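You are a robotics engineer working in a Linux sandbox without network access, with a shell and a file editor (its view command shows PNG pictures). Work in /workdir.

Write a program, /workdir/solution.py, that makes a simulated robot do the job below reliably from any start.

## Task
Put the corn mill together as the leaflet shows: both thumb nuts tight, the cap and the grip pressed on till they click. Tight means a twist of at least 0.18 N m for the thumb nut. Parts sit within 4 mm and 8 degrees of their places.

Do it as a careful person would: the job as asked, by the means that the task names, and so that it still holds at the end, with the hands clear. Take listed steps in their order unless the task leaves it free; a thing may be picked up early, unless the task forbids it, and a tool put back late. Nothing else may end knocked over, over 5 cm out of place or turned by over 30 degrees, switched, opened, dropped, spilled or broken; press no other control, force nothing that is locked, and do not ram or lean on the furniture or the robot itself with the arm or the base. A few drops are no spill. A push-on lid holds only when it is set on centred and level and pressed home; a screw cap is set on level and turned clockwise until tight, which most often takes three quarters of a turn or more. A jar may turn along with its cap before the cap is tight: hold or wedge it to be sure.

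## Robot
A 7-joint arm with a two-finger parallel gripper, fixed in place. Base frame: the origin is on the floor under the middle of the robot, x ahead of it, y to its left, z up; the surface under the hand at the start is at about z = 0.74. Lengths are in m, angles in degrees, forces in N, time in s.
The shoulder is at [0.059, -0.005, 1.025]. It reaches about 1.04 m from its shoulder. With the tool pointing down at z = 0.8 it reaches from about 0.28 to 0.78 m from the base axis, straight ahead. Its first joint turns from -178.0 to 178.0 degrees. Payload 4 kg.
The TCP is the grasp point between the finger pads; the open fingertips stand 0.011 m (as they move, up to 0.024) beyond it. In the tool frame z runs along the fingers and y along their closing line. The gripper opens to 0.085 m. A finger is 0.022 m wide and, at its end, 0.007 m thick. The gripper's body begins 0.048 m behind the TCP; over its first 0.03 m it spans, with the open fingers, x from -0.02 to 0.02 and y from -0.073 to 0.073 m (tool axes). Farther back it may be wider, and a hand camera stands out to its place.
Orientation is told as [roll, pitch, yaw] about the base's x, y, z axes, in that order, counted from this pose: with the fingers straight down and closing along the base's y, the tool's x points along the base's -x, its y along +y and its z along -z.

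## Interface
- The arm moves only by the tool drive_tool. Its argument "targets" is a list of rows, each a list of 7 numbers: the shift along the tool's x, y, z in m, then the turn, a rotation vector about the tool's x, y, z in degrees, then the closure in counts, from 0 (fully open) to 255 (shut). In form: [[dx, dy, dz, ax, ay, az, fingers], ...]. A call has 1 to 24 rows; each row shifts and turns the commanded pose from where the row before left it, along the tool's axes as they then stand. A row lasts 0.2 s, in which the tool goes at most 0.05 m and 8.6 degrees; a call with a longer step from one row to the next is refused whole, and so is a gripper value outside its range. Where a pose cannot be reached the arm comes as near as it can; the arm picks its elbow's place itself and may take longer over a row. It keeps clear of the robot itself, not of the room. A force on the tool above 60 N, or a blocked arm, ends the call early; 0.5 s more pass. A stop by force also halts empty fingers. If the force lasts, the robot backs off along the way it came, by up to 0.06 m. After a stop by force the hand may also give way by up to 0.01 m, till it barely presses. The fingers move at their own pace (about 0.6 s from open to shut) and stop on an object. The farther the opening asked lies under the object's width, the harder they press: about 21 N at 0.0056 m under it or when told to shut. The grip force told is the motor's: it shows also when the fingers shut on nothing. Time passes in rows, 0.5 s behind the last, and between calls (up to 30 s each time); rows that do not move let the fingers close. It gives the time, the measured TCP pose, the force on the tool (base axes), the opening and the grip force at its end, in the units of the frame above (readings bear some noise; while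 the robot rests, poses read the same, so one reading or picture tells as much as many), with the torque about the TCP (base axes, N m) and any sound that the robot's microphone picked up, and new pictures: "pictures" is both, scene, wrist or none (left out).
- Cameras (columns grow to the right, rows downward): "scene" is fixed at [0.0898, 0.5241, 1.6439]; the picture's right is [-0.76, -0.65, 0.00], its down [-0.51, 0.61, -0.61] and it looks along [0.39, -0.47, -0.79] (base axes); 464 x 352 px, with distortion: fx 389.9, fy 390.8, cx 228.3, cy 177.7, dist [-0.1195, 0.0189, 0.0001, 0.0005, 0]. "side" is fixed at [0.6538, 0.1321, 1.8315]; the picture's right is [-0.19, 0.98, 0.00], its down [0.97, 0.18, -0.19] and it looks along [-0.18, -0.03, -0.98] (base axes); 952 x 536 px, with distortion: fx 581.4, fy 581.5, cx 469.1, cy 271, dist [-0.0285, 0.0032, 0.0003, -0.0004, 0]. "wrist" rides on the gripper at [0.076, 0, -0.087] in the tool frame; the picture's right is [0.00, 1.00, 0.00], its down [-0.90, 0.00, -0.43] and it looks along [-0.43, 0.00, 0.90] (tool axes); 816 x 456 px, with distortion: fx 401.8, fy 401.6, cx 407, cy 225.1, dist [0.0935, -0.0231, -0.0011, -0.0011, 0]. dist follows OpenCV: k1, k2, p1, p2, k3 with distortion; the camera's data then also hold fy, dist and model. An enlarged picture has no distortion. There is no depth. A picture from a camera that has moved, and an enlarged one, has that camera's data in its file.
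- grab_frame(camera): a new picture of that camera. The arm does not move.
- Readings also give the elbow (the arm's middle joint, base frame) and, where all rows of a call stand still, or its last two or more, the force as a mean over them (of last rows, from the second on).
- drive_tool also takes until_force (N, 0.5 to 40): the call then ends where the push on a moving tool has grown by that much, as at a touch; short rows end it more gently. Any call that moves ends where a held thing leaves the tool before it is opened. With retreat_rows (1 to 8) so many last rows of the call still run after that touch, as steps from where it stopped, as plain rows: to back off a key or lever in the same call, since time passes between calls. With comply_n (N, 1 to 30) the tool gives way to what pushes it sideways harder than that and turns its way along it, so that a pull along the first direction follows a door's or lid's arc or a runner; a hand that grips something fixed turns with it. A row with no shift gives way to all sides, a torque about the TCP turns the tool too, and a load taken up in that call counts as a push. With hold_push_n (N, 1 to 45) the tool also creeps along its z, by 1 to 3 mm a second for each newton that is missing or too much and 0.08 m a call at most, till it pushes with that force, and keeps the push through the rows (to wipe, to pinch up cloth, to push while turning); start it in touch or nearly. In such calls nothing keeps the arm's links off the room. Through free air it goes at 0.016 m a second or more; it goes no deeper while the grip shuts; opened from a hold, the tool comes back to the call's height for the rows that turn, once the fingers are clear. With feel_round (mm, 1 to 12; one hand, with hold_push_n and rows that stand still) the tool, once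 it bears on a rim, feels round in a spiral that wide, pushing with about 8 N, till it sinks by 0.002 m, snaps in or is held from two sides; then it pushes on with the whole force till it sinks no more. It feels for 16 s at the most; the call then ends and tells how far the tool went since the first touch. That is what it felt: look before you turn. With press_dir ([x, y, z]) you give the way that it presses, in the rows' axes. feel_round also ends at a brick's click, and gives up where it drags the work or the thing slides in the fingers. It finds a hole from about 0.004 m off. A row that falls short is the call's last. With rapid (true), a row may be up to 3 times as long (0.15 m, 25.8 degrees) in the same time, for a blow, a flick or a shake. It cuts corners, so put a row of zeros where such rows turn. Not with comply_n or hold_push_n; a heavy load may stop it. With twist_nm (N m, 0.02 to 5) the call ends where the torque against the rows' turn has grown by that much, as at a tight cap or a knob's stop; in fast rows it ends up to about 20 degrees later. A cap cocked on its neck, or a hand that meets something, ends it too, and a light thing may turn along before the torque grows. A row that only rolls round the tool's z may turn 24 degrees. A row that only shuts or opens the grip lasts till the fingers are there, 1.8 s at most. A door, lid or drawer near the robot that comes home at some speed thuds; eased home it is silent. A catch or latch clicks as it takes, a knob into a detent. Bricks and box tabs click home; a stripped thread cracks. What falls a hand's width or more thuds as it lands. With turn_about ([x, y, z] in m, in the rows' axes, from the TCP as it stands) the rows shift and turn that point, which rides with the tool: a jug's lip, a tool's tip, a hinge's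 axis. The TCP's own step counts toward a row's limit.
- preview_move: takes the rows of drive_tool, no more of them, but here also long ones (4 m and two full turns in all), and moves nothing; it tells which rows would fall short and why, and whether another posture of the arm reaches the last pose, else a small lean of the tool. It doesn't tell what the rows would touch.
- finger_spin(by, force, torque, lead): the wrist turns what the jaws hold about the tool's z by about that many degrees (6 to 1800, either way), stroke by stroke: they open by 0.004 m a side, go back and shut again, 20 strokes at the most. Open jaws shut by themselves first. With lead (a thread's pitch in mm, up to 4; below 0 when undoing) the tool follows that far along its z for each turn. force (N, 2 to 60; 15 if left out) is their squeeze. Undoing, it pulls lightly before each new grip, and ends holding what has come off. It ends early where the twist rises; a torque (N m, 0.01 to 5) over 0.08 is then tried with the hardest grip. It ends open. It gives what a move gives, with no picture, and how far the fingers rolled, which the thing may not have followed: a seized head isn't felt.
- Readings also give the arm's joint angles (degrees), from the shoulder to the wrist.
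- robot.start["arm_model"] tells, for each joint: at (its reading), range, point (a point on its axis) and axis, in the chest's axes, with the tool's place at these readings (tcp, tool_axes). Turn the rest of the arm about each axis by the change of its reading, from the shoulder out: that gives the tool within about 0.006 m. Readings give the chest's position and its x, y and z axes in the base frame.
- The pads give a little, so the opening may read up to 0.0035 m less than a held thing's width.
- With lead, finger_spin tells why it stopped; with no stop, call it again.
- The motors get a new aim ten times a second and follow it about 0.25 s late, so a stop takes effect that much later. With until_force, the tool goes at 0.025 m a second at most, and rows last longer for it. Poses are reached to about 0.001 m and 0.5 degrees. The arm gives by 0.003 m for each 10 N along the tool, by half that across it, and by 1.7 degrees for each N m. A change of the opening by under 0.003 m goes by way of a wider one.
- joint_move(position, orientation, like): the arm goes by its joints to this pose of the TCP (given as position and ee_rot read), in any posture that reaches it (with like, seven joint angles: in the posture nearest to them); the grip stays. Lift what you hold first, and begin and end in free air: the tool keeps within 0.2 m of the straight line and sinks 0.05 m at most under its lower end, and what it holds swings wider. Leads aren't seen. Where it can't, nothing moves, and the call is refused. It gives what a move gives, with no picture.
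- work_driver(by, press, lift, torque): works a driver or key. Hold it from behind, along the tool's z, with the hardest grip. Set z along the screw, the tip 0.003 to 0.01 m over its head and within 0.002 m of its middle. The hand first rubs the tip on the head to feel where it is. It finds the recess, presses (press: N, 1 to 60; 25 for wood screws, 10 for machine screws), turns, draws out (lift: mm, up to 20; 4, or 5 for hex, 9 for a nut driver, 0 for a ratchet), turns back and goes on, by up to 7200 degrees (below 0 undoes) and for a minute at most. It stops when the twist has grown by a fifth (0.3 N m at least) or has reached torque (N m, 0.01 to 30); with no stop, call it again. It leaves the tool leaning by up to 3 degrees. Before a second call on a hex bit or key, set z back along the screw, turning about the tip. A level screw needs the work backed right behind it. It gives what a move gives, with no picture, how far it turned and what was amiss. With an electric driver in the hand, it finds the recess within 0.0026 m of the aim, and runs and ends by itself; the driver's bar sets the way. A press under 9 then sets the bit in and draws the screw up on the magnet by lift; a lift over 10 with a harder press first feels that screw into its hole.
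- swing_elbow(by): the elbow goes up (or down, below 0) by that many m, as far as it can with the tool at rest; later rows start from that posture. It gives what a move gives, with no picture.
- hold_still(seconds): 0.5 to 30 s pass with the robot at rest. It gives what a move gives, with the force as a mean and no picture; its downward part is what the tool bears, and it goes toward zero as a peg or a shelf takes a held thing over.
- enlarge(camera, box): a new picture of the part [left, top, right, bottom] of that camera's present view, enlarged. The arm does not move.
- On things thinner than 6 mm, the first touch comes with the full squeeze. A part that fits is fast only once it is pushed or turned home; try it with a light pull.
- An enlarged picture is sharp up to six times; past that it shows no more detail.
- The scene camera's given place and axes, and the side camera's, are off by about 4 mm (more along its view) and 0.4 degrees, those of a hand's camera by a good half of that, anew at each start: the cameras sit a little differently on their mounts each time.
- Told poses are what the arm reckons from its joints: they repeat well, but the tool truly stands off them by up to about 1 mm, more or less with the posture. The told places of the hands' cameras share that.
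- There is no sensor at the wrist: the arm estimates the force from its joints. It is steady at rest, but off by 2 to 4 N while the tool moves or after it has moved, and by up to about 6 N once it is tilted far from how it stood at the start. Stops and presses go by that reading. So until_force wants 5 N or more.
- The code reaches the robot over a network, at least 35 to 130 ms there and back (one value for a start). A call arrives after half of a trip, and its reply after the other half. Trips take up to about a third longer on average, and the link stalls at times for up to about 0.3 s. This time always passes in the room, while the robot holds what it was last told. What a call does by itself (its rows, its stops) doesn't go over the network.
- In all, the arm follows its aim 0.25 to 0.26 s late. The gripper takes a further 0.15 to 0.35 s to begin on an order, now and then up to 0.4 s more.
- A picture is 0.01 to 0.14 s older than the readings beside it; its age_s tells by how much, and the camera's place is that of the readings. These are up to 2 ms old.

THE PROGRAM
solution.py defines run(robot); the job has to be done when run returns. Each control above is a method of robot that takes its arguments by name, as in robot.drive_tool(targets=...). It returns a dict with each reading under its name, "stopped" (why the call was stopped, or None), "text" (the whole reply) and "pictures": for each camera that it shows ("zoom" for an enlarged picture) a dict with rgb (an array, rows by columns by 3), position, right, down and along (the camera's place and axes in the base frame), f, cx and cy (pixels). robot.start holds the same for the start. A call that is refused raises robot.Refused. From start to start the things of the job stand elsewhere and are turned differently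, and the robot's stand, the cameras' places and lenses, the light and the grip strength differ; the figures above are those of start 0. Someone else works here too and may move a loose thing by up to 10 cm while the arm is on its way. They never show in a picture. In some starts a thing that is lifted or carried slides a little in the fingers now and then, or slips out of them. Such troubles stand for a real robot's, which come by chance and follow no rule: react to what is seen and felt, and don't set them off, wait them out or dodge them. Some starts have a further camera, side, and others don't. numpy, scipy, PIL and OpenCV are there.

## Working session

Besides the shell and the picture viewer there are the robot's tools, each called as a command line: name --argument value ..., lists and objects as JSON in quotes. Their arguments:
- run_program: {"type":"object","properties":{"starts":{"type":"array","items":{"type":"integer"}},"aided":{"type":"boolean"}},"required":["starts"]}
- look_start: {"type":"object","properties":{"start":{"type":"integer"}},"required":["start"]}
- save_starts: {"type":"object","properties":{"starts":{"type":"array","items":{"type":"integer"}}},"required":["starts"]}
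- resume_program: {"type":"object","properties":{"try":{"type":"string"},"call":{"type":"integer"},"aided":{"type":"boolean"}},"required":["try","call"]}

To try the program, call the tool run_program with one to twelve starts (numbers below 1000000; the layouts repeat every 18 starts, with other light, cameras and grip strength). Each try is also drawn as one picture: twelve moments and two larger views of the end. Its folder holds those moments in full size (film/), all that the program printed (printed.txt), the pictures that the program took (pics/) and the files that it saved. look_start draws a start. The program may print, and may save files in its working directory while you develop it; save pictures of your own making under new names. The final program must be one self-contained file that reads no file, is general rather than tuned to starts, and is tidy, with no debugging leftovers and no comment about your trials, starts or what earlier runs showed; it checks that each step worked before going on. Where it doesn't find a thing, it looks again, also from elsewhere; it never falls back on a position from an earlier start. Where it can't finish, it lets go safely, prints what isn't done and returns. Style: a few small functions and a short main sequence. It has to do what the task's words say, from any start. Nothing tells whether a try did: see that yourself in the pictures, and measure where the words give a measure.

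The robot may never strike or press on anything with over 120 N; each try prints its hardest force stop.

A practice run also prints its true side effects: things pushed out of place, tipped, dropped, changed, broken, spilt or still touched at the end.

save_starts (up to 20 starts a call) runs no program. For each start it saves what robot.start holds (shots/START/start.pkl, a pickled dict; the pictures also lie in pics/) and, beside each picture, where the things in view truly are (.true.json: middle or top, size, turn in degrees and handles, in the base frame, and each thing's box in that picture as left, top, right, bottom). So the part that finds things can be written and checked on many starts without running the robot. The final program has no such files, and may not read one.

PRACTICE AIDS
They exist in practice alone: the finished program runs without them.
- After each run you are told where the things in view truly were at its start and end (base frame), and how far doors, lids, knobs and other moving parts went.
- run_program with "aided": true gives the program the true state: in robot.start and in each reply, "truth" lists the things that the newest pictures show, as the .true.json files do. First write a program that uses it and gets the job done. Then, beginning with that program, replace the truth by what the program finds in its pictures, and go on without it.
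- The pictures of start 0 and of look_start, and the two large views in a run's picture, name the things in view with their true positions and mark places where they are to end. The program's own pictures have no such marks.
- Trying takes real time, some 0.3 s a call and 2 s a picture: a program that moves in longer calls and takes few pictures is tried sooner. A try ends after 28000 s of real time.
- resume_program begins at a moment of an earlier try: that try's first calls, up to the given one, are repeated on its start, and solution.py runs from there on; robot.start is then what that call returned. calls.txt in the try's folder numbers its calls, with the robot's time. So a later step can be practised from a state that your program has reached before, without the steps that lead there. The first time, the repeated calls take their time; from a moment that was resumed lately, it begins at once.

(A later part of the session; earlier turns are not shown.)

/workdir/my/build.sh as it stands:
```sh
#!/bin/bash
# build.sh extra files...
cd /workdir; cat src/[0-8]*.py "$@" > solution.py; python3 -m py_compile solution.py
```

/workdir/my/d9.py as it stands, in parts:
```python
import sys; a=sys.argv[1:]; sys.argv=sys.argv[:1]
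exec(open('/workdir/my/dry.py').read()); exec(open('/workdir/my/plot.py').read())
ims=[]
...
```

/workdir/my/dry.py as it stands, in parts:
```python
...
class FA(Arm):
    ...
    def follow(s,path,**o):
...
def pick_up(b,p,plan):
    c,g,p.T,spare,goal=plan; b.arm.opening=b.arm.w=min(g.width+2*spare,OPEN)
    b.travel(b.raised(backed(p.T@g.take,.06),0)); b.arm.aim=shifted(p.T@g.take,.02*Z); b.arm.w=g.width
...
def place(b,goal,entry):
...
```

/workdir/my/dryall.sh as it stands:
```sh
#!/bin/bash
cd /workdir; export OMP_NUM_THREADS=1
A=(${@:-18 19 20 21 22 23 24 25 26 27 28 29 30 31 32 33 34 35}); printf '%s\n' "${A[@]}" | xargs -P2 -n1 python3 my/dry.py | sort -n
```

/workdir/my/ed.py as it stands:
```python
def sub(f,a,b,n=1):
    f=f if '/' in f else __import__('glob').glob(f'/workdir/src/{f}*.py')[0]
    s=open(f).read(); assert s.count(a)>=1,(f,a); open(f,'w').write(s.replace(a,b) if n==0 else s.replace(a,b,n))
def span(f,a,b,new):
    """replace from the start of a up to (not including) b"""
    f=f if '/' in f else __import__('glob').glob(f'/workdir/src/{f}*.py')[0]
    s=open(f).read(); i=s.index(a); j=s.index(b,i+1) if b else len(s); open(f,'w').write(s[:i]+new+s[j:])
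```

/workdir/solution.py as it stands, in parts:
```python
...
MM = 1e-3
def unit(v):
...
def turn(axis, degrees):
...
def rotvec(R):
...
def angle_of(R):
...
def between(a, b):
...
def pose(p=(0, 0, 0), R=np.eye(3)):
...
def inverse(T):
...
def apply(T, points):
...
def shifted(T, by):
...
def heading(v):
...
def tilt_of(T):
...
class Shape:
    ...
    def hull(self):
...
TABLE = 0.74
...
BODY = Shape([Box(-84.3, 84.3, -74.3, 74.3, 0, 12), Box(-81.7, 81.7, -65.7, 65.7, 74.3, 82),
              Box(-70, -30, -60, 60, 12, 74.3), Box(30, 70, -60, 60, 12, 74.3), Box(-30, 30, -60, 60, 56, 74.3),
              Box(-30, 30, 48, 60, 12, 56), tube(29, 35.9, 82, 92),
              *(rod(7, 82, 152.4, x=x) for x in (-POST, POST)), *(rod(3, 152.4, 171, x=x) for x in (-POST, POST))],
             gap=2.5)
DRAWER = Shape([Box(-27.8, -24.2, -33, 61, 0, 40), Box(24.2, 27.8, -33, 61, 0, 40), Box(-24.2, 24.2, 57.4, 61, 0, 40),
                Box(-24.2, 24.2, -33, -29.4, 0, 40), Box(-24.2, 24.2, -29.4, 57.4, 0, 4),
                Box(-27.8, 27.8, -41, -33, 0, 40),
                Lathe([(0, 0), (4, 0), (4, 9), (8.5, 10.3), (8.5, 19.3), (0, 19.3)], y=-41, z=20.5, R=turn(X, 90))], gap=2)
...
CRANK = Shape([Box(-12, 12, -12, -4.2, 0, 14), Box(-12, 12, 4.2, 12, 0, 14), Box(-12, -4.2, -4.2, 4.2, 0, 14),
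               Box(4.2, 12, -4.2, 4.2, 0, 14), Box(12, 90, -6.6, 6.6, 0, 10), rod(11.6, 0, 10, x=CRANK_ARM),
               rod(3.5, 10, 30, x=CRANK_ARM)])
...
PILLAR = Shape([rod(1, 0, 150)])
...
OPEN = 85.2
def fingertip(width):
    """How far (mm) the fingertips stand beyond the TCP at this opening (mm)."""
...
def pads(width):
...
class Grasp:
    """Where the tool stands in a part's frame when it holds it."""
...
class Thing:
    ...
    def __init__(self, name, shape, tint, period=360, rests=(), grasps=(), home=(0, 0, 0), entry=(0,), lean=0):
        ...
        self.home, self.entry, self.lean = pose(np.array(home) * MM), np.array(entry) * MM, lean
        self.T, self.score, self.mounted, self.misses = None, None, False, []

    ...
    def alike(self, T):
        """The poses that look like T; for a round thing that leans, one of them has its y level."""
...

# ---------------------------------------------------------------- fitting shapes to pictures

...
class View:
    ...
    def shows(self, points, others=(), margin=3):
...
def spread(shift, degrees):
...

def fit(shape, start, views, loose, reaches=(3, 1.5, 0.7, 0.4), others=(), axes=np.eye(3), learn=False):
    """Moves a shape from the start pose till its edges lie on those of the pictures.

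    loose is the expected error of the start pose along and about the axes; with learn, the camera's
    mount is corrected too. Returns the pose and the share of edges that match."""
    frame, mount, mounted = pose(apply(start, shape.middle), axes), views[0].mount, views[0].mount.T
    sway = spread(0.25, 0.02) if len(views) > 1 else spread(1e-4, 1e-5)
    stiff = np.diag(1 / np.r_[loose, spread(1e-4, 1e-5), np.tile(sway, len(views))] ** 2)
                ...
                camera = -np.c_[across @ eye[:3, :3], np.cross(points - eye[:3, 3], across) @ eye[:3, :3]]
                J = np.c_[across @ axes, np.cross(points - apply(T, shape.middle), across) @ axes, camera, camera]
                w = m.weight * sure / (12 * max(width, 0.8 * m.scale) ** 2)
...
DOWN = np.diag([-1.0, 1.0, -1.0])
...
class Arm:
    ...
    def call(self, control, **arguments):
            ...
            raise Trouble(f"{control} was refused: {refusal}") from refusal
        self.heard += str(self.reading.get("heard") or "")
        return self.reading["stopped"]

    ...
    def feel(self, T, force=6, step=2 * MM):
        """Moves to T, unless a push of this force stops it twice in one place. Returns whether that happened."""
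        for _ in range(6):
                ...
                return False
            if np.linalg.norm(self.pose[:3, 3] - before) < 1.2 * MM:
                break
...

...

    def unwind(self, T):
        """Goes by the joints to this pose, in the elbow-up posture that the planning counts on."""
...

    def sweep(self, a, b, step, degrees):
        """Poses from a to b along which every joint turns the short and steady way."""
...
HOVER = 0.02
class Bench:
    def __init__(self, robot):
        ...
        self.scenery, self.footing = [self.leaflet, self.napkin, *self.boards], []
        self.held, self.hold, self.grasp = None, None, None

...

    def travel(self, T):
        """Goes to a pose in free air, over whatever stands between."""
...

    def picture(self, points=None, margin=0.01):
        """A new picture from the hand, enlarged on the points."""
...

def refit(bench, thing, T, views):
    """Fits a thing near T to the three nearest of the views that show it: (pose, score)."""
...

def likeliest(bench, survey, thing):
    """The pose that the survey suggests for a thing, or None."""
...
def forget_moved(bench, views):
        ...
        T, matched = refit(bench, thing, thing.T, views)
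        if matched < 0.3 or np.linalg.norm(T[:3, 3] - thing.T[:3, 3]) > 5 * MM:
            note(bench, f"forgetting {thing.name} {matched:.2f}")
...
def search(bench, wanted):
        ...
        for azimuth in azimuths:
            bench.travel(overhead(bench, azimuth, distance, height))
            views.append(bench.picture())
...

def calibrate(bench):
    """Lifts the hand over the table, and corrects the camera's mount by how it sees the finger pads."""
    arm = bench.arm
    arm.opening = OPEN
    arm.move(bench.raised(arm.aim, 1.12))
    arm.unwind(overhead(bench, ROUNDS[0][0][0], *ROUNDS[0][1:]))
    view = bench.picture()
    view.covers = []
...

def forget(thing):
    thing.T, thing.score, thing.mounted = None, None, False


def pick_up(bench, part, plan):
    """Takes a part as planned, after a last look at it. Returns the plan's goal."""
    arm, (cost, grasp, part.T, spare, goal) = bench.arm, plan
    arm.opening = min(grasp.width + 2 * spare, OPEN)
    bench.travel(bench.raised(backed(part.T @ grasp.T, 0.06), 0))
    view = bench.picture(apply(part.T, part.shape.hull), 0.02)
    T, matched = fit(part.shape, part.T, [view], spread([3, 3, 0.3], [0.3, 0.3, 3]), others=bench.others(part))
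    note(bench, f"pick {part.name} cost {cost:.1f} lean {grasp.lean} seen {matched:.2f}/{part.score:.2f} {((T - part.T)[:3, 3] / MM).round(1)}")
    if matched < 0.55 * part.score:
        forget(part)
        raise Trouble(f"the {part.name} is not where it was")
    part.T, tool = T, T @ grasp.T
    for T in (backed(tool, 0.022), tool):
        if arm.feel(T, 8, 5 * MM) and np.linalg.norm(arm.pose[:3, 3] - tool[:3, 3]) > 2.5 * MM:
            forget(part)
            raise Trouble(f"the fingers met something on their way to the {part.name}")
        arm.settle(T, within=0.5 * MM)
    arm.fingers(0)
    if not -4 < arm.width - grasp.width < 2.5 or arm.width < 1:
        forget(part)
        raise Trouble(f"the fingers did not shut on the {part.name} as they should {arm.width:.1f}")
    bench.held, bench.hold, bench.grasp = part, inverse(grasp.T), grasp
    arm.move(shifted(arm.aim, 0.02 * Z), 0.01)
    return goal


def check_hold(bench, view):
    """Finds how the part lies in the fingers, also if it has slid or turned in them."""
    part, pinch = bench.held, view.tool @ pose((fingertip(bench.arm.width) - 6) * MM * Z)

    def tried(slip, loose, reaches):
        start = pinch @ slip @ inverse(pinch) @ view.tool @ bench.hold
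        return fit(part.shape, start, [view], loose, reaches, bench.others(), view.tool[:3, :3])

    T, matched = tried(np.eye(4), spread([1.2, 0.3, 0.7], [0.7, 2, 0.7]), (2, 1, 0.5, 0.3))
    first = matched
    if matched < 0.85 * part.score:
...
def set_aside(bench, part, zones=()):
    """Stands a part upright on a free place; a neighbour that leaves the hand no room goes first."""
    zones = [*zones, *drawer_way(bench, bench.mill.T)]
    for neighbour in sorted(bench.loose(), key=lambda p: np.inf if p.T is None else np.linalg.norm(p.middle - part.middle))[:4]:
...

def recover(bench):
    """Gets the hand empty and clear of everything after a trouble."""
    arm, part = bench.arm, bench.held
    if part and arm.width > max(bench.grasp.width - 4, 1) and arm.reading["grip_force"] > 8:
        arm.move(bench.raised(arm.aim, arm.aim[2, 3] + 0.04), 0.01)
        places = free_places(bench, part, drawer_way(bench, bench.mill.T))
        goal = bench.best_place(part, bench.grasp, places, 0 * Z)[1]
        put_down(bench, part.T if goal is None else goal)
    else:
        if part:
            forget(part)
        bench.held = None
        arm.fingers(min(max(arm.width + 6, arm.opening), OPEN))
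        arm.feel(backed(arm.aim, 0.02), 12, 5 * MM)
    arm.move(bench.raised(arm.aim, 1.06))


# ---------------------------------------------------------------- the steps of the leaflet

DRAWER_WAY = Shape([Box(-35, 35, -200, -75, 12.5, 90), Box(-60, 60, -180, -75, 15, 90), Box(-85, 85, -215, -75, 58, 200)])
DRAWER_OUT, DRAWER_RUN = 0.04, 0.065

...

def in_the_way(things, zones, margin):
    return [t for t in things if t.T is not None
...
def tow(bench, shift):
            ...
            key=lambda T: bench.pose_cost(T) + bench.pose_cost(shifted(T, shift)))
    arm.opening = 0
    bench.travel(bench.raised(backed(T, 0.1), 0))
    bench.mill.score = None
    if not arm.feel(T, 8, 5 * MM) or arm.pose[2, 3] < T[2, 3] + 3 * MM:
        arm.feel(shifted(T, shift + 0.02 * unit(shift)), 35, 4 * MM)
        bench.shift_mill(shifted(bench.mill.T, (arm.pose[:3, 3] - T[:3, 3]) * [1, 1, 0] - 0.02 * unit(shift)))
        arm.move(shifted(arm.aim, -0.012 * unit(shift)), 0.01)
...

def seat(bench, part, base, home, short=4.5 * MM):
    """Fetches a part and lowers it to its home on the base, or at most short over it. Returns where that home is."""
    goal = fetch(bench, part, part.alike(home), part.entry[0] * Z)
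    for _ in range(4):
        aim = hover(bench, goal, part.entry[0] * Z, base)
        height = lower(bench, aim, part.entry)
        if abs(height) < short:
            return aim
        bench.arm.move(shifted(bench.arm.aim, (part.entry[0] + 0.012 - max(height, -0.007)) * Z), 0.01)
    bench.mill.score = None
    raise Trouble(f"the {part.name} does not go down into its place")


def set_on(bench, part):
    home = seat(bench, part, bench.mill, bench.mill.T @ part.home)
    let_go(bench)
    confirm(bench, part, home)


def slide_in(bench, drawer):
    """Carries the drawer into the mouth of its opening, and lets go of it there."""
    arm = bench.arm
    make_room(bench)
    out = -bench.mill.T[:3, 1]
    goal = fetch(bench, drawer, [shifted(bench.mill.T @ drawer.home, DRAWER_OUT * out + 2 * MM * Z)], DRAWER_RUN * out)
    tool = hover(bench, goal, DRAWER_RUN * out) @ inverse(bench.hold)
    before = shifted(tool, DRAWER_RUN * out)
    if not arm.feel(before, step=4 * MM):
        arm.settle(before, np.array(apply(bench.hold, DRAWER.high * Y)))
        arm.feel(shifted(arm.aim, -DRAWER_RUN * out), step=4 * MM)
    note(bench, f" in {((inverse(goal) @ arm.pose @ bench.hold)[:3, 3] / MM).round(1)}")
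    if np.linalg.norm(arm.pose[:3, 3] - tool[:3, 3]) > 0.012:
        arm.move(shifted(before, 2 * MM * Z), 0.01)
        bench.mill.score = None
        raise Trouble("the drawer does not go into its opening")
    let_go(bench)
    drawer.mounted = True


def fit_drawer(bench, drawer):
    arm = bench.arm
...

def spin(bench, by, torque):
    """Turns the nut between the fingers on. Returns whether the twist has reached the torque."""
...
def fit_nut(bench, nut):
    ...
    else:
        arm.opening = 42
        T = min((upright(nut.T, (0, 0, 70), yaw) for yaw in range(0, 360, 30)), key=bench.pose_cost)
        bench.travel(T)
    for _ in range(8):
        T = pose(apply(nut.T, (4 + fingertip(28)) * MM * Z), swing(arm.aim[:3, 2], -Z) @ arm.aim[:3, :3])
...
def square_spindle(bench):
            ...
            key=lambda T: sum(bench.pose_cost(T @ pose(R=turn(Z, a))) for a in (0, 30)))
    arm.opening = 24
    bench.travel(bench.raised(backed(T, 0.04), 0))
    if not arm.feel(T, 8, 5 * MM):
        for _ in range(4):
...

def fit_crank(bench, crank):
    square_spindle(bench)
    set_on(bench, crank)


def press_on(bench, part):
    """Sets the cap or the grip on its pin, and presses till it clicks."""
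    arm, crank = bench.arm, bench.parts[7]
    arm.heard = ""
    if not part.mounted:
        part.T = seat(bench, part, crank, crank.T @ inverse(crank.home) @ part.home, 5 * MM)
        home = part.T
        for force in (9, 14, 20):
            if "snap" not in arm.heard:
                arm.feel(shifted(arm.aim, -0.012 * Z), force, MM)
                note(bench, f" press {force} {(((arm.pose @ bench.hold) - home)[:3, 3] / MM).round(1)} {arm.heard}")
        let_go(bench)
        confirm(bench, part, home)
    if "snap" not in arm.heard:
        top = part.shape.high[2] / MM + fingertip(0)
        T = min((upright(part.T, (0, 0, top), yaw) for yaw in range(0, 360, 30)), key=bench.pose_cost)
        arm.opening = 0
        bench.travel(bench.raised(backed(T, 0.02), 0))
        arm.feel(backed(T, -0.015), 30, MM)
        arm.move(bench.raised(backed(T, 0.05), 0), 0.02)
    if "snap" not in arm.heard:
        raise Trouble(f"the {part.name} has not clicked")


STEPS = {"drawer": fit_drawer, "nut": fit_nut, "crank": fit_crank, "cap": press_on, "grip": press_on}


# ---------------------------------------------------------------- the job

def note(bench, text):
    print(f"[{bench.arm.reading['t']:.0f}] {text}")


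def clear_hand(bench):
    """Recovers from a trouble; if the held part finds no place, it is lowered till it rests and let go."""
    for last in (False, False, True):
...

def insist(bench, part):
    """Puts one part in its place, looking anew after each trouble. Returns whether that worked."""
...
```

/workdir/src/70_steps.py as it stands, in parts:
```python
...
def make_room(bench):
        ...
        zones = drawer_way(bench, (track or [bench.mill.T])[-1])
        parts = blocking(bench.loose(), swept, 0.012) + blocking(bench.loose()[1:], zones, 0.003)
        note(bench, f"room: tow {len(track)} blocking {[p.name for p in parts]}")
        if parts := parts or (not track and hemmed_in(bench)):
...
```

View /workdir/my/m.png

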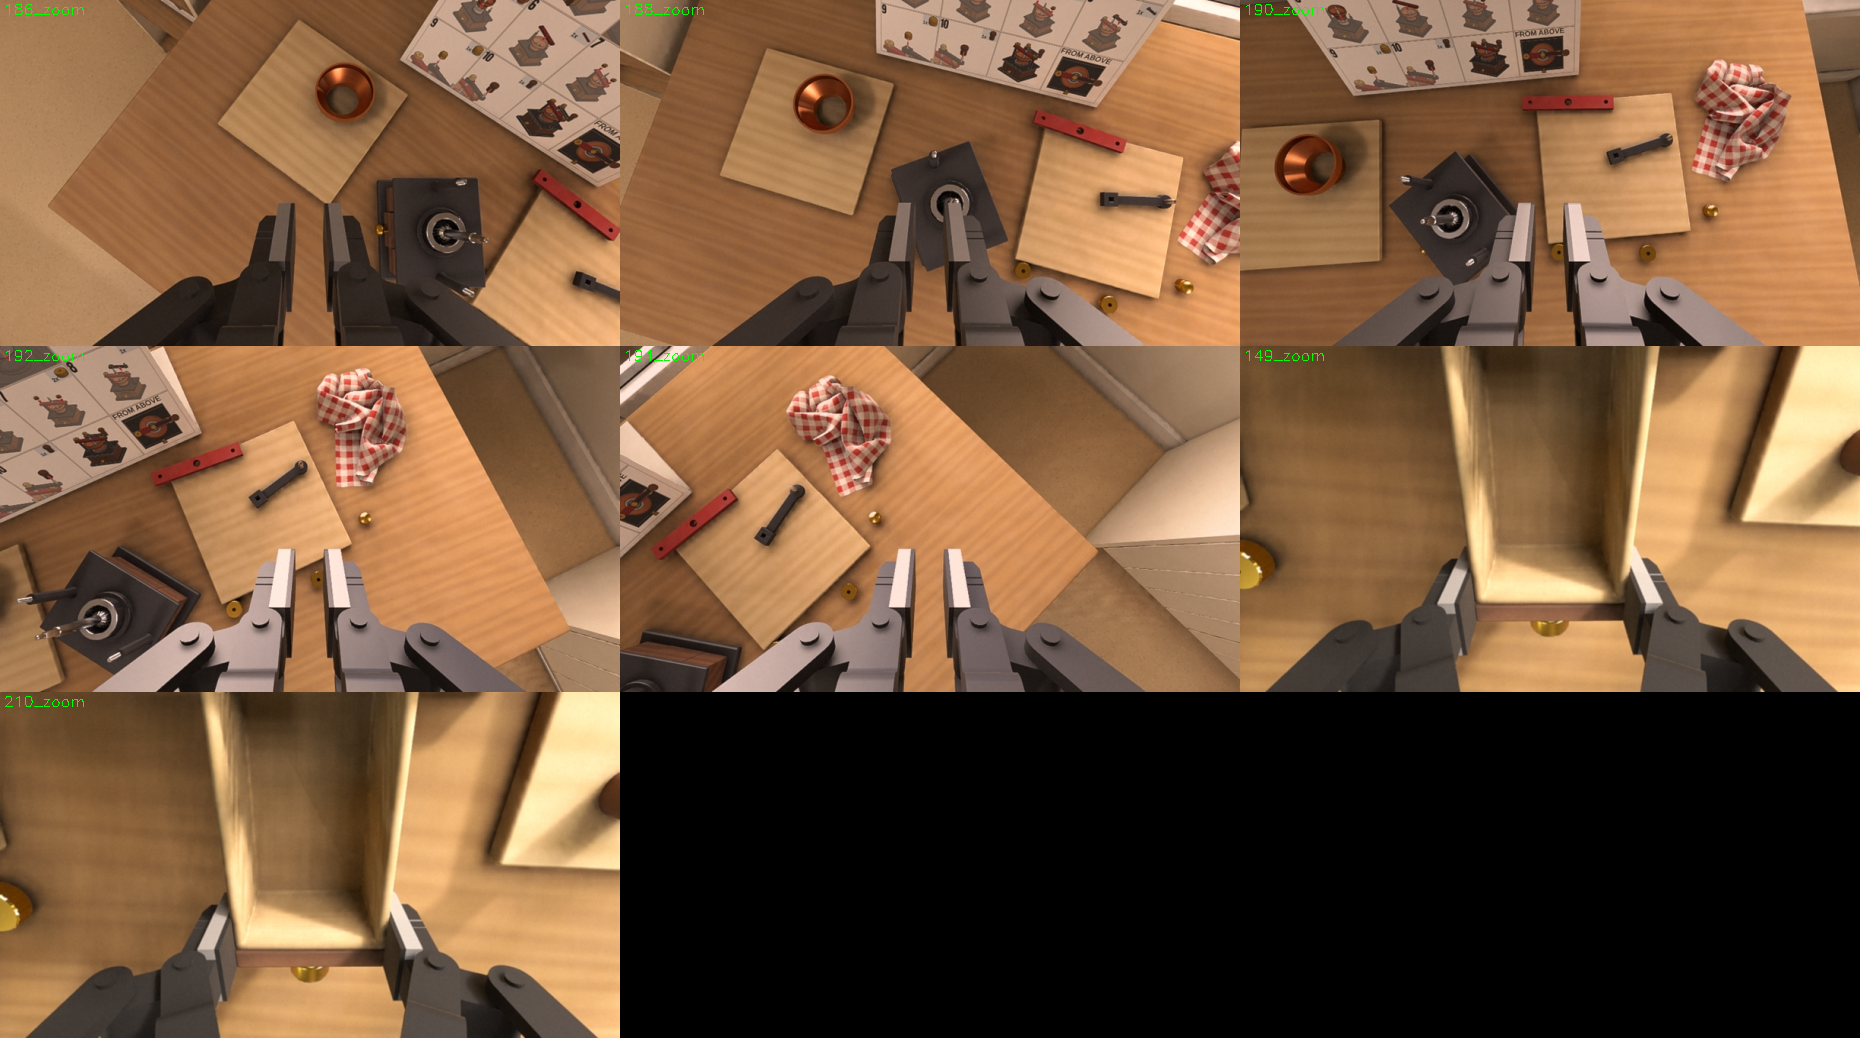

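```bash
cd /workdir && python3 - <<'E'
import sys; sys.path.insert(0,'/workdir/my'); from ed import *
# ---- fit: optional pivot
sub('30',"others=(), axes=np.eye(3), learn=False):","others=(), axes=np.eye(3), learn=False, pivot=None):")
sub('30','''    loose is the expected error of the start pose along and about the axes; with learn, the camera's
    mount is corrected too. Returns the pose and the share of edges that match."""
    frame, mount, mounted = pose(apply(start, shape.middle), axes), views[0].mount, views[0].mount.T
''','''    loose is the expected error of the start pose along and about the axes, at the pivot or else the middle; with
    learn, the camera's mount is corrected too. Returns the pose and the share of edges that match."""
    pivot = shape.middle if pivot is None else pivot
    frame, mount, mounted = pose(apply(start, pivot), axes), views[0].mount, views[0].mount.T
''')
sub('30',"np.cross(points - apply(T, shape.middle), across) @ axes","np.cross(points - apply(T, pivot), across) @ axes")
sub('20',"self.T, self.score, self.mounted, self.misses = None, None, False, []","self.T, self.score, self.mounted, self.done, self.misses = None, None, False, False, []")
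# ---- arm
sub('40','''        """Moves to T, unless a push of this force stops it twice in one place. Returns whether that happened."""''',
 '''        """Moves to T, unless a push of this force stops it twice in one place or with a click. Returns whether so."""''')
sub('40',"if np.linalg.norm(self.pose[:3, 3] - before) < 1.2 * MM:","if np.linalg.norm(self.pose[:3, 3] - before) < 1.2 * MM or self.clicked:")
sub('40',"""self.opening, self.heard = robot, robot.start, OPEN, \"\"""","self.opening, self.clicked = robot, robot.start, OPEN, False")
sub('40','''        self.heard += str(self.reading.get("heard") or "")
''','''        self.clicked |= "snap" in str(self.reading.get("heard"))
''')
span('40',"    def unwind(","    def sweep(",'''    def twisted(self):
        """Whether the arm has left the elbow-up posture that the planning counts on."""
        angles, q = self.reading["joint angles"], self.joints(self.pose)[0]
        return abs(angles[2]) > 60 or abs(angles[6] + q[5]) > 90 or angles[3] < 0 or angles[5] < 0

    def unwind(self, T):
        """Goes by the joints to this pose, in the elbow-up posture."""
        q = self.joints(T)[0]
        angles = Rotation.from_matrix(T[:3, :3] @ DOWN).as_euler("xyz", True)
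        self.call("joint_move", position=T[:3, 3].tolist(), orientation=angles.tolist(),
                  like=[float(a) for a in (q[0], q[1], 0, q[2], -q[3], q[4], -q[5])])
        self.aim = T
        self.resume([T])

''')
# ---- bench
span('50',"    def travel(","    def picture(",'''    def way_to(self, T):
        """The stops of the best free route to a pose."""
        start = self.arm.aim
        for margin, floor in ((0.02, 0.035 if self.held else 0.1), (0.006, 0.02)):
            for stops in self.routes(start, T):
                slanted = [p for a, b in ((stops[0], start), (stops[-1], T)) for p in line(a, b, 0.02)[:-1]
                           if np.linalg.norm((a - b)[:2, 3]) > 0.012]
                if self.passes(self.arm.sweep(stops, 0.025, 10), margin, TABLE + floor) and self.passes(slanted, 3 * MM):
                    return stops
        raise Trouble("no free way for the hand")

    def travel(self, T, opening=None):
        """Goes to a pose in free air, over whatever stands between; the fingers take a new opening on the way."""
        arm, start, before = self.arm, self.arm.aim, self.arm.opening
        arm.opening = after = before if opening is None else opening
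        far = np.linalg.norm(T[:3, 3] - start[:3, 3]) > 0.1 or angle_of(inverse(start) @ T) > 20
        if not far and self.passes(line(start, T, 0.01, 4)[:-1], 3 * MM):
            return arm.move(T)
        stops = self.way_to(T)
        path = line(start, stops[0], 0.04)
        if after != before:
            arm.opening = before
            arm.follow(path)
            arm.opening, path = after, []
        path += [stops[0]] + arm.sweep(stops, *((0.04, 8) if self.held else (0.09, 18))) + [stops[-1]]
        arm.follow(path + line(stops[-1], T, 0.04), **({} if self.held else {"rapid": True}))

''')
# ---- looking
span('55',"def refit(","def likeliest(",'''def showing(thing, T, views):
    """The three nearest of the views that show a thing at T."""
    views = [v for v in views if v.shows(apply(T, thing.shape.hull[::5])).mean() > 0.4]
    return sorted(views, key=lambda v: np.linalg.norm(v.T[:3, 3] - T[:3, 3]))[:3]


def refit(bench, thing, T, views):
    """Fits a thing near T to pictures from above: (pose, score)."""
    views = showing(thing, T, views)
    return fit(thing.shape, T, views, FLAT, (4, 2, 1), bench.others(thing, *bench.boards)) if views else (T, 0)


''')
sub('55',"if matched < 0.3 or np.linalg.norm(T[:3, 3] - thing.T[:3, 3]) > 5 * MM:","if showing(thing, T, views) and (matched < 0.3 or np.linalg.norm(T[:3, 3] - thing.T[:3, 3]) > 5 * MM):")
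sub('55',"bench.travel(overhead(bench, azimuth, distance, height))","bench.travel(overhead(bench, azimuth, distance, height), OPEN)")
sub('55','''    arm.opening = OPEN
    arm.move(bench.raised(arm.aim, 1.12))
    arm.unwind(overhead(bench, ROUNDS[0][0][0], *ROUNDS[0][1:]))
''','''    arm.opening = OPEN
    unwind(bench)
''')
sub('55','''def calibrate(bench):''','''def unwind(bench):
    """Lifts the hand, and takes it over the table in the arm's usual posture."""
    arm, T = bench.arm, overhead(bench, ROUNDS[0][0][0], *ROUNDS[0][1:])
    arm.move(bench.raised(arm.aim, 1.12))
    try:
        arm.unwind(T)
    except Trouble:
        arm.unroll()
        bench.travel(T)


def calibrate(bench):''')
sub('55','"""Lifts the hand over the table, and corrects the camera\'s mount by how it sees the finger pads."""','"""Corrects the camera\'s mount by how it sees the finger pads."""')
# ---- handling
span('60',"def forget(","def in_the_way(",'''def forget(thing):
    thing.T, thing.score, thing.mounted, thing.done = None, None, False, False


def pick_up(bench, part, plan):
    """Takes a part as planned, after a last look at it. Returns the plan's goal."""
    arm, grasp, part.T = bench.arm, plan.grasp, plan.start
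    depth = fingertip(grasp.width) * MM - apply(inverse(grasp.take), part.shape.hull)[:, 2].min()
    bench.travel(bench.raised(backed(part.T @ grasp.take, max(0.06, depth + 0.012)), 0),
                 min(grasp.width + 2 * plan.spare, OPEN))
    view = bench.picture(apply(part.T, part.shape.hull), 0.02)
    T, matched = fit(part.shape, part.T, [view], spread([3, 3, 0.3], [0.3, 0.3, 3]), others=bench.others(part))
    note(bench, f"pick {part.name} cost {plan.cost:.1f} lean {grasp.lean} seen {matched:.2f}/{part.score:.2f} {((T - part.T)[:3, 3] / MM).round(1)}")
    if matched < 0.55 * part.score:
        forget(part)
        raise Trouble(f"the {part.name} is not where it was")
    part.T, tool = T, T @ grasp.take
    for T in (backed(tool, 0.022), tool):
        if arm.feel(T, 8, 5 * MM) and np.linalg.norm(arm.pose[:3, 3] - tool[:3, 3]) > 2.5 * MM:
            forget(part)
            raise Trouble(f"the fingers met something on their way to the {part.name}")
        arm.settle(T, within=0.5 * MM)
    arm.fingers(0)
    bench.grasp = grasp
    if not holding(bench) or arm.width > grasp.width + 2.5:
        note(bench, f" width {arm.width:.1f}")
        forget(part)
        raise Trouble(f"the fingers did not shut on the {part.name} as they should")
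    bench.held, bench.hold = part, inverse(grasp.T)
    arm.move(shifted(arm.aim, 0.02 * Z), 0.01)
    return plan.goal


def holding(bench):
    return bench.arm.width > max(0.7 * bench.grasp.width - 1.5, 1.5) and bench.arm.reading["grip_force"] > 8


def check_hold(bench, view):
    """Finds how the part lies in the fingers, also if it has slid or turned in them."""
    part, pinch = bench.held, view.tool @ pose((fingertip(bench.arm.width) - 6) * MM * Z)

    def tried(slip, loose, reaches):
        start = pinch @ slip @ inverse(pinch) @ view.tool @ bench.hold
        return fit(part.shape, start, [view], loose, reaches, bench.others(), view.tool[:3, :3],
                   pivot=apply(inverse(start), pinch[:3, 3]))

    if not holding(bench):
        raise Trouble(f"the {part.name} has left the fingers")
    T, matched = tried(np.eye(4), spread([1.2, 0.3, 0.7], [0.3, 1.5, 0.3]), (2, 1, 0.5, 0.3))
    first = better = matched
    if matched < 0.8 * part.score:
        slips = [pose([x * MM, 0, z * MM], turn(Y, a)) for x in (-4, 0, 4) for z in (-2, 3, 8) for a in (-20, -8, 0, 8, 20)]
        slid, better = max((tried(slip, spread([3, 0.3, 3], [0.3, 6, 0.3]), (3, 1.5, 0.7, 0.4)) for slip in slips),
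                           key=lambda c: c[1])
        if better > matched + 0.17:
            T, matched = slid, better
    change = inverse(view.tool) @ T @ inverse(bench.hold)
    note(bench, f" hold {first:.2f} {better:.2f} w {bench.arm.width:.1f} {(change[:3, 3] / MM).round(1)} {np.degrees(rotvec(change[:3, :3])).round(1)}")
    if matched > 0.3:
        bench.hold = inverse(view.tool) @ T


def hover(bench, goal, entry):
    """Holds the part clear of its goal, and sees how it lies in the fingers. Returns the picture of both."""
    part = bench.held
    bench.travel(shifted(goal, entry + HOVER * Z) @ inverse(bench.hold))
    view = bench.picture(np.vstack([apply(T, part.shape.hull) for T in (bench.arm.pose @ bench.hold, goal)]), 0.025)
    check_hold(bench, view)
    view.covers.append((part.shape, view.tool @ bench.hold))
    return view


def insist_on_grasp(bench):
    """Objects to a part that has slid too far in the fingers to be fitted."""
    part, slip = bench.held, bench.grasp.T @ bench.hold
    aside = np.linalg.norm(slip[:2, 3])
    if tilt_of(slip) > (7 if part.lean else 4) or aside > (7 if part.lean else 2) * MM:
        raise Trouble(f"the {part.name} has slid in the fingers")


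def aim_at(bench, goal, base, view):
    """The goal on a base, as the base's place in the picture has it."""
    loose = spread([1.2, 1.2, 0.2], [0.05, 0.05, 0.3 if base is bench.mill else 3])
    T, matched = fit(base.shape, base.T, [view], loose, (2, 1, 0.5, 0.3), bench.others(base))
    note(bench, f" base {matched:.2f} {((T - base.T)[:3, 3] / MM).round(1)}")
    if matched < 0.3:
        bench.mill.score = None
        raise Trouble(f"the {base.name} is not where it was")
    return T @ inverse(base.T) @ goal


def lower(bench, goal, heights, up=Z, beyond=7 * MM):
    """Lowers the held part till it rests, taking aim anew over each height. Returns how far over the goal it is."""
    arm, tool = bench.arm, goal @ inverse(bench.hold)
    for height in heights:
        if arm.feel(shifted(tool, (height + 4 * MM) * up), step=5 * MM):
            break
        arm.settle(shifted(tool, (height + 4 * MM) * up), bench.hold[:3, 3])
    else:
        arm.feel(shifted(tool, -beyond * up))
    note(bench, f" down {(((arm.pose @ bench.hold) - goal)[:3, 3] / MM).round(1)}")
    return (arm.pose @ bench.hold - goal)[:3, 3] @ up


def let_go(bench):
    arm, part = bench.arm, bench.held
    part.T, bench.held = arm.pose @ bench.hold, None
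    arm.fingers(min(bench.grasp.width + 6, OPEN))
    arm.feel(backed(arm.aim, 0.02), 12, 5 * MM)
    arm.move(bench.raised(backed(arm.aim, 0.045), 0), 0.02)


def put_down(bench, goal):
    """Sets the held part on the table at the goal, and looks how it came to rest."""
    part = bench.held
    hover(bench, goal, 0 * Z)
    if abs(lower(bench, goal, [0.002], beyond=0.02)) > 0.017:
        bench.refused.append((PILLAR, pose(goal[:3, 3])))
        raise Trouble(f"the {part.name} found no level place")
    let_go(bench)
    view = bench.picture(apply(goal, part.shape.hull), 0.02)
    part.T, matched = fit(part.shape, goal, [view], FLAT, others=bench.others(part))
    note(bench, f" put {matched:.2f} {((part.T - goal)[:3, 3] / MM).round(1)}")
    if matched < 0.8 * part.score or tilt_of(goal) > 10:
        part.score = None
        inspect(bench, part)


''')
sub('50',"        self.held, self.hold, self.grasp = None, None, None","        self.held, self.hold, self.grasp, self.refused = None, None, None, []")
sub('60',"zones = [*zones, *drawer_way(bench, bench.mill.T)]","zones = [*zones, *bench.refused, *drawer_way(bench, bench.mill.T)]")
span('60',"def recover(",None,'''def recover(bench):
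    """Gets the hand empty and clear of everything after a trouble."""
    arm, part = bench.arm, bench.held
    if part and holding(bench):
        arm.move(bench.raised(arm.aim, arm.aim[2, 3] + 0.04), 0.01)
        grasp, zones = Grasp(inverse(bench.hold), bench.grasp.width, 0, 0), bench.refused + drawer_way(bench, bench.mill.T)
        goals = (bench.best_place(part, grasp, free_places(bench, part, zones, rest), 0 * Z)[1] for rest in part.rests)
        put_down(bench, next((goal for goal in goals if goal is not None), part.T))
    else:
        if part:
            forget(part)
        bench.held = None
        arm.fingers(min(max(arm.width + 6, arm.opening), OPEN))
        arm.feel(backed(arm.aim, 0.02), 12, 5 * MM)
    arm.move(bench.raised(arm.aim, 1.06))
    if arm.twisted():
        note(bench, f"TWISTED {arm.reading['joint angles']}")
        unwind(bench)


''')
# ---- steps
sub('70',"DRAWER_OUT, DRAWER_RUN = 0.04, 0.065","DRAWER_OUT, DRAWER_RUN = 0.04, 0.062\nSAG = pose(R=turn(Y, 2.3))")
sub('70',"parts = blocking(bench.loose(), swept, 0.012) + blocking(bench.loose()[1:], zones, 0.003)",
"""parts = blocking(bench.loose(), swept, 0.012) + blocking(bench.loose()[1:], zones, 0.003)
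        parts += [p for p in blocking(bench.loose(), swept[-1:], 0.045) if not blocking([p], [(BODY, bench.mill.T)], 0.045)]""")
sub('70','''    arm.opening = 0
    bench.travel(bench.raised(backed(T, 0.1), 0))
''','''    bench.travel(bench.raised(backed(T, 0.1), 0), 0)
''')
sub('70','''        arm.feel(shifted(T, shift + 0.02 * unit(shift)), 35, 4 * MM)
''','''        arm.feel(shifted(T, shift + 0.03 * unit(shift)), 35, 4 * MM)
        note(bench, f" towed {((arm.pose - T)[:3, 3] / MM).round(1)} of {(shift / MM).round(1)} {arm.reading['force']} tilt {between(arm.pose[:3, 2], -Z):.1f}")
''')
span('70',"def seat(","def spin(",'''def seat(bench, part, base, home, short=4.5 * MM):
    """Fetches a part and lowers it to its home on the base, or at most short over it. Returns where that home is."""
    arm, up = bench.arm, home[:3, 2]
    goal = fetch(bench, part, part.alike(home), part.entry[0] * up)
    for dodge in (0 * X, 0 * X, *(turn(Z, a) @ X * 0.7 * MM for a in (0, 180, 90, 270))):
        view = hover(bench, goal, part.entry[0] * up)
        insist_on_grasp(bench)
        aim = aim_at(bench, goal, base, view)
        height = lower(bench, shifted(aim, dodge), part.entry, up, 7 * MM if base is bench.mill else 2 * MM)
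        if -4.5 * MM < height < short or arm.clicked:
            return aim
        arm.move(shifted(arm.aim, (part.entry[0] + 0.012 - height) * up), 0.01)
    bench.mill.score = None
    raise Trouble(f"the {part.name} does not go down into its place")


def set_on(bench, part, settling=np.eye(4)):
    home = seat(bench, part, bench.mill, bench.mill.T @ part.home)
    let_go(bench)
    confirm(bench, part, home @ settling)


def slide_in(bench, drawer):
    """Sets the drawer's end on the sill, slides it into its opening, and lets go of it there."""
    arm = bench.arm
    make_room(bench)
    out = -bench.mill.T[:3, 1]
    goal = fetch(bench, drawer, [shifted(bench.mill.T @ drawer.home, DRAWER_OUT * out + 2 * MM * Z)], DRAWER_RUN * out)
    hover(bench, goal, DRAWER_RUN * out)
    insist_on_grasp(bench)
    tool = goal @ inverse(bench.hold)
    before = shifted(tool, DRAWER_RUN * out + 3 * MM * Z)
    if not arm.feel(before, step=4 * MM):
        arm.settle(before, apply(bench.hold, DRAWER.high * Y))
        for inward, down in ((0, 5.5 * MM), (0.014, 0), (DRAWER_RUN - 0.014, -2 * MM)):
            if arm.feel(shifted(arm.aim, -inward * out - down * Z), step=4 * MM) and inward:
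                break
    note(bench, f" in {((inverse(goal) @ arm.pose @ bench.hold)[:3, 3] / MM).round(1)}")
    if np.linalg.norm(arm.pose[:3, 3] - tool[:3, 3]) > 0.012:
        arm.move(shifted(before, 0.008 * out), 0.01)
        bench.mill.score = None
        raise Trouble("the drawer does not go into its opening")
    let_go(bench)
    drawer.mounted = True


def fit_drawer(bench, drawer):
    arm = bench.arm
    if not drawer.mounted:
        slide_in(bench, drawer)
    start, end = min(([upright(bench.mill.T, (0, y, 46), yaw) for y in (-158, -90)] for yaw in (90, -90)),
                     key=lambda poses: sum(map(bench.pose_cost, poses)))
    bench.travel(bench.raised(backed(start, 0.06), 0), 0)
    pushed = not arm.feel(start, 8, 5 * MM) and arm.feel(end, 8, 3 * MM)
    reached = (inverse(bench.mill.T) @ arm.pose)[1, 3] / MM
    note(bench, f" pushed {reached:.1f}")
    arm.move(blend(arm.aim, start, 0.2), 0.01)
    arm.move(bench.raised(backed(arm.aim, 0.09), 0), 0.02)
    if not pushed or abs(reached + 96.5) > 3:
        bench.mill.score = None
        raise Trouble("the drawer is not pushed home")
    drawer.T = bench.mill.T @ drawer.home


''')
sub('70','''        arm.opening = 42
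        T = min((upright(nut.T, (0, 0, 70), yaw) for yaw in range(0, 360, 30)), key=bench.pose_cost)
        bench.travel(T)
''','''        bench.travel(min((upright(nut.T, (0, 0, 70), yaw) for yaw in range(0, 360, 30)), key=bench.pose_cost), 42)
''')
sub('70','''    arm.opening = 24
    bench.travel(bench.raised(backed(T, 0.04), 0))
''','''    bench.travel(bench.raised(backed(T, 0.04), 0), 24)
''')
span('70',"def fit_crank(","STEPS =",'''def fit_crank(bench, crank):
    square_spindle(bench)
    set_on(bench, crank, SAG)


def inspect_crank(bench, crank):
    """Finds how far the mounted crank has swung from the bar, and how it sags."""
    home, views = bench.mill.T @ crank.home, two_looks(bench, apply(crank.T, CRANK.hull), 0.28)
    for yaws in ([heading((inverse(home) @ crank.T)[:3, 0])], range(-180, 180, 6)):
        T, matched = max((fit(CRANK, home @ pose(R=turn(Z, yaw)) @ SAG, views, spread([1, 1, 0.4], [1.5, 1.5, 4]),
                              (4, 2, 1, 0.5, 0.3), bench.others(crank, bench.parts[9]), home[:3, :3], pivot=0 * Z)
                          for yaw in yaws), key=lambda c: c[1])
        off = inverse(home) @ T
        note(bench, f" crank {matched:.2f} {(off[:3, 3] / MM).round(1)} {np.degrees(rotvec(off[:3, :3])).round(1)}")
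        if matched > 0.45:
            crank.T = T
            return heading(off[:3, 0])
    bench.mill.score = None
    raise Trouble("the crank does not show on the spindle")


def true_crank(bench, crank):
    """Swings the mounted crank in line with the bar if it is not, by a pinch on its arm."""
    arm = bench.arm
    for _ in range(10):
        swung = inspect_crank(bench, crank)
        if abs(swung) < 3.5:
            return
        step = np.clip(swung, -25, 25)
        line_up = bench.mill.T @ pose(R=turn(Z, swung - step))
        T = min((upright(line_up, (36, 0, 182 + fingertip(13)), yaw) for yaw in (0, 180)), key=bench.pose_cost)
        bench.travel(bench.raised(backed(T, 0.07), 0), 30 + 1.8 * abs(step))
        if not arm.feel(T, 8, 5 * MM):
            arm.settle(T)
            for opening in (*np.arange(arm.opening, 16, -8), 0, 26):
                arm.fingers(opening)
            crank.T = line_up @ crank.home @ SAG
        arm.move(bench.raised(backed(T, 0.07), 0), 0.02)
    raise Trouble("the crank does not swing in line")


def press_on(bench, part):
    """Sets the cap or the grip on its pin, and presses till it clicks."""
    arm, crank = bench.arm, bench.parts[7]
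    true_crank(bench, crank)
    home = crank.T @ inverse(crank.home) @ part.home
    if part.name == "cap":
        home = pose(crank.T[:3, 3] + (part.home - crank.home)[:3, 3], bench.mill.T[:3, :3])
    if not part.mounted:
        home = seat(bench, part, crank, home, 5 * MM)
        for force in (5, 8, 12):
            if not arm.clicked:
                arm.feel(shifted(arm.aim, -2.5 * MM * Z), force, MM)
                note(bench, f" press {force} {(((arm.pose @ bench.hold) - home)[:3, 3] / MM).round(1)} {arm.clicked}")
        let_go(bench)
        confirm(bench, part, home)
    if not arm.clicked:
        top = part.shape.high[2] / MM + fingertip(0)
        T = min((upright(home, (0, 0, top), yaw) for yaw in range(0, 360, 30)), key=bench.pose_cost)
        bench.travel(bench.raised(backed(T, 0.02), 0), 0)
        arm.feel(backed(T, -0.008), 20, MM)
        arm.move(bench.raised(backed(T, 0.05), 0), 0.02)
    if not arm.clicked:
        raise Trouble(f"the {part.name} has not clicked")
    if part.name == "grip":
        true_crank(bench, crank)


''')
span('80',"def insist(",None,'''def complete(bench, part):
    """Puts one part in its place, looking anew after each trouble. Returns whether that worked."""
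    bench.arm.clicked = False
    for _ in range(7):
        try:
            if not (bench.mill.score and part.score):
                search(bench, bench.loose() if not bench.footing else [part])
            STEPS.get(part.name, set_on)(bench, part)
            return True
        except Trouble as trouble:
            note(bench, f"TROUBLE {trouble}")
            clear_hand(bench)
    return False


def run(robot):
    bench = Bench(robot)
    calibrate(bench)
    for index, part in enumerate(bench.parts):
        if not complete(bench, part):
            print("Not done:", ", ".join(p.name for p in bench.parts[index:]))
            break
    else:
        print("The mill is put together.")
    clear_hand(bench)
''')
sub('20',"self.mounted, self.done, self.misses = None, None, False, False, []","self.mounted, self.misses = None, None, False, []")
sub('60',"thing.T, thing.score, thing.mounted, thing.done = None, None, False, False","thing.T, thing.score, thing.mounted = None, None, False")
sub('/workdir/my/dry.py',"; b.arm.opening=b.arm.w=min(g.width+2*spare,OPEN)","; b.arm.opening=b.arm.w=min(g.width+2*spare,OPEN)")
E
cat > my/devtail.py <<'E'


# ---- development only
import pickle, time, traceback
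_complete = complete
_log = open("log.txt", "w")


def note(bench, text):
    print(f"[{bench.arm.reading['t']:.0f}] {text}", file=_log, flush=True)
    if text.startswith(("TROUBLE", "TWISTED")):
        print(f"[{bench.arm.reading['t']:.0f}] {text[:90]}")


def snapshot(bench):
    things = [bench.mill, *bench.parts, *bench.scenery]
    return dict(things=[(t.T, t.score, t.mounted) for t in things], mount=(bench.mount.T, bench.mount.stiff),
                napkin=None if bench.napkin.shape is None else bench.napkin.shape.solids[0].outline / MM,
                footing=bench.footing, aim=bench.arm.aim, opening=bench.arm.opening, t=bench.arm.reading["t"],
                start={k: v for k, v in bench.robot.start.items() if k != "pictures"},
                lens={k: (v.shape if k == "rgb" else v) for k, v in bench.lens.items()})


def complete(bench, part):
    pickle.dump(snapshot(bench), open(f"state{bench.parts.index(part)}.pkl", "wb"))
    note(bench, f"== {part.name} cpu {time.process_time():.0f} q {bench.arm.reading['joint angles']}")
    try:
        return _complete(bench, part)
    except Exception:
        print(traceback.format_exc()[-700:])
        raise
E
my/build.sh my/devtail.py && python3 -m pyflakes solution.py 2>/dev/null | head; my/dryall.sh 31 19
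```

```text
1 tow 4 ['grip'] grip(0.1)* tow 4 [] TOW[-4. -1.] drawer(0.2,w56) ring(0.9) spindle(0.5,L-12,t12>12) hopper(1.2,L-24,t24>24) bar(0.7) nut(0.4) nut(0.4) crank(0.3,L-12,w24,t7>12) cap(0.9,L12,t12>12)* cap(0.1) grip(0.1) 15s
13 tow 9 ['crank'] crank(0.2,w24)* tow 9 [] TOW[-9. -2.] drawer(0.7,w56) ring(0.9) spindle(0.2) hopper(0.9,L-24,t7>24) bar(0.8) nut(0.5) nut(3.3,L-35,t3>35)* nut(0.4) crank(0.1,w24) cap(0.6,L12,t12>12)* cap(0.1) grip(0.1) 34s
```

```bash
cd /workdir && python3 - <<'E'
import sys; sys.path.insert(0,'/workdir/my'); from ed import *
span('70',"    if not part.mounted:\n        home = seat(bench, part, crank","    if not arm.clicked:\n        top",'''    if not part.mounted:
        arm.clicked = False
        home = seat(bench, part, crank, home, 5 * MM)
        for _ in range(6):
            if not arm.clicked:
                arm.drive([shifted(arm.aim, -1.5 * MM * Z)])
                note(bench, f" press {(((arm.pose @ bench.hold) - home)[:3, 3] / MM).round(1)} {arm.reading['force']} {arm.clicked}")
        let_go(bench)
        part.mounted = arm.clicked
        if not arm.clicked:
            confirm(bench, part, home)
''')
sub('70',"bench.others(crank, bench.parts[9])","bench.others(crank)")
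sub('70',"            crank.T = T\n            return heading","            swing_crank(bench, T)\n            return heading")
sub('70',"            crank.T = line_up @ crank.home @ SAG\n","            swing_crank(bench, line_up @ crank.home @ SAG)\n")
sub('70',"def inspect_crank(",'''def swing_crank(bench, T):
    crank, _, grip = bench.parts[7:]
    crank.T = T
    if grip.mounted:
        grip.T = T @ inverse(crank.home) @ grip.home


def inspect_crank(''')
sub('70',"DRAWER_OUT, DRAWER_RUN = 0.04, 0.062","DRAWER_OUT, DRAWER_RUN = 0.04, 0.068")
sub('70',"before = shifted(tool, DRAWER_RUN * out + 3 * MM * Z)","before = shifted(tool, 0.062 * out + 3 * MM * Z)")
sub('70',"(DRAWER_RUN - 0.014, -2 * MM)","(0.048, -2 * MM)")
sub('70',"arm.move(shifted(before, 0.008 * out), 0.01)","arm.move(shifted(tool, DRAWER_RUN * out), 0.01)")
E
my/build.sh my/devtail.py
(while true; do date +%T; free -m | sed -n 2p; ps aux --sort=-rss | awk 'NR>1&&NR<4{print $6/1000,$10,$11,$12}'; sleep 120; done > /tmp/mem.log 2>&1 &)
```

```text
(no output)
```

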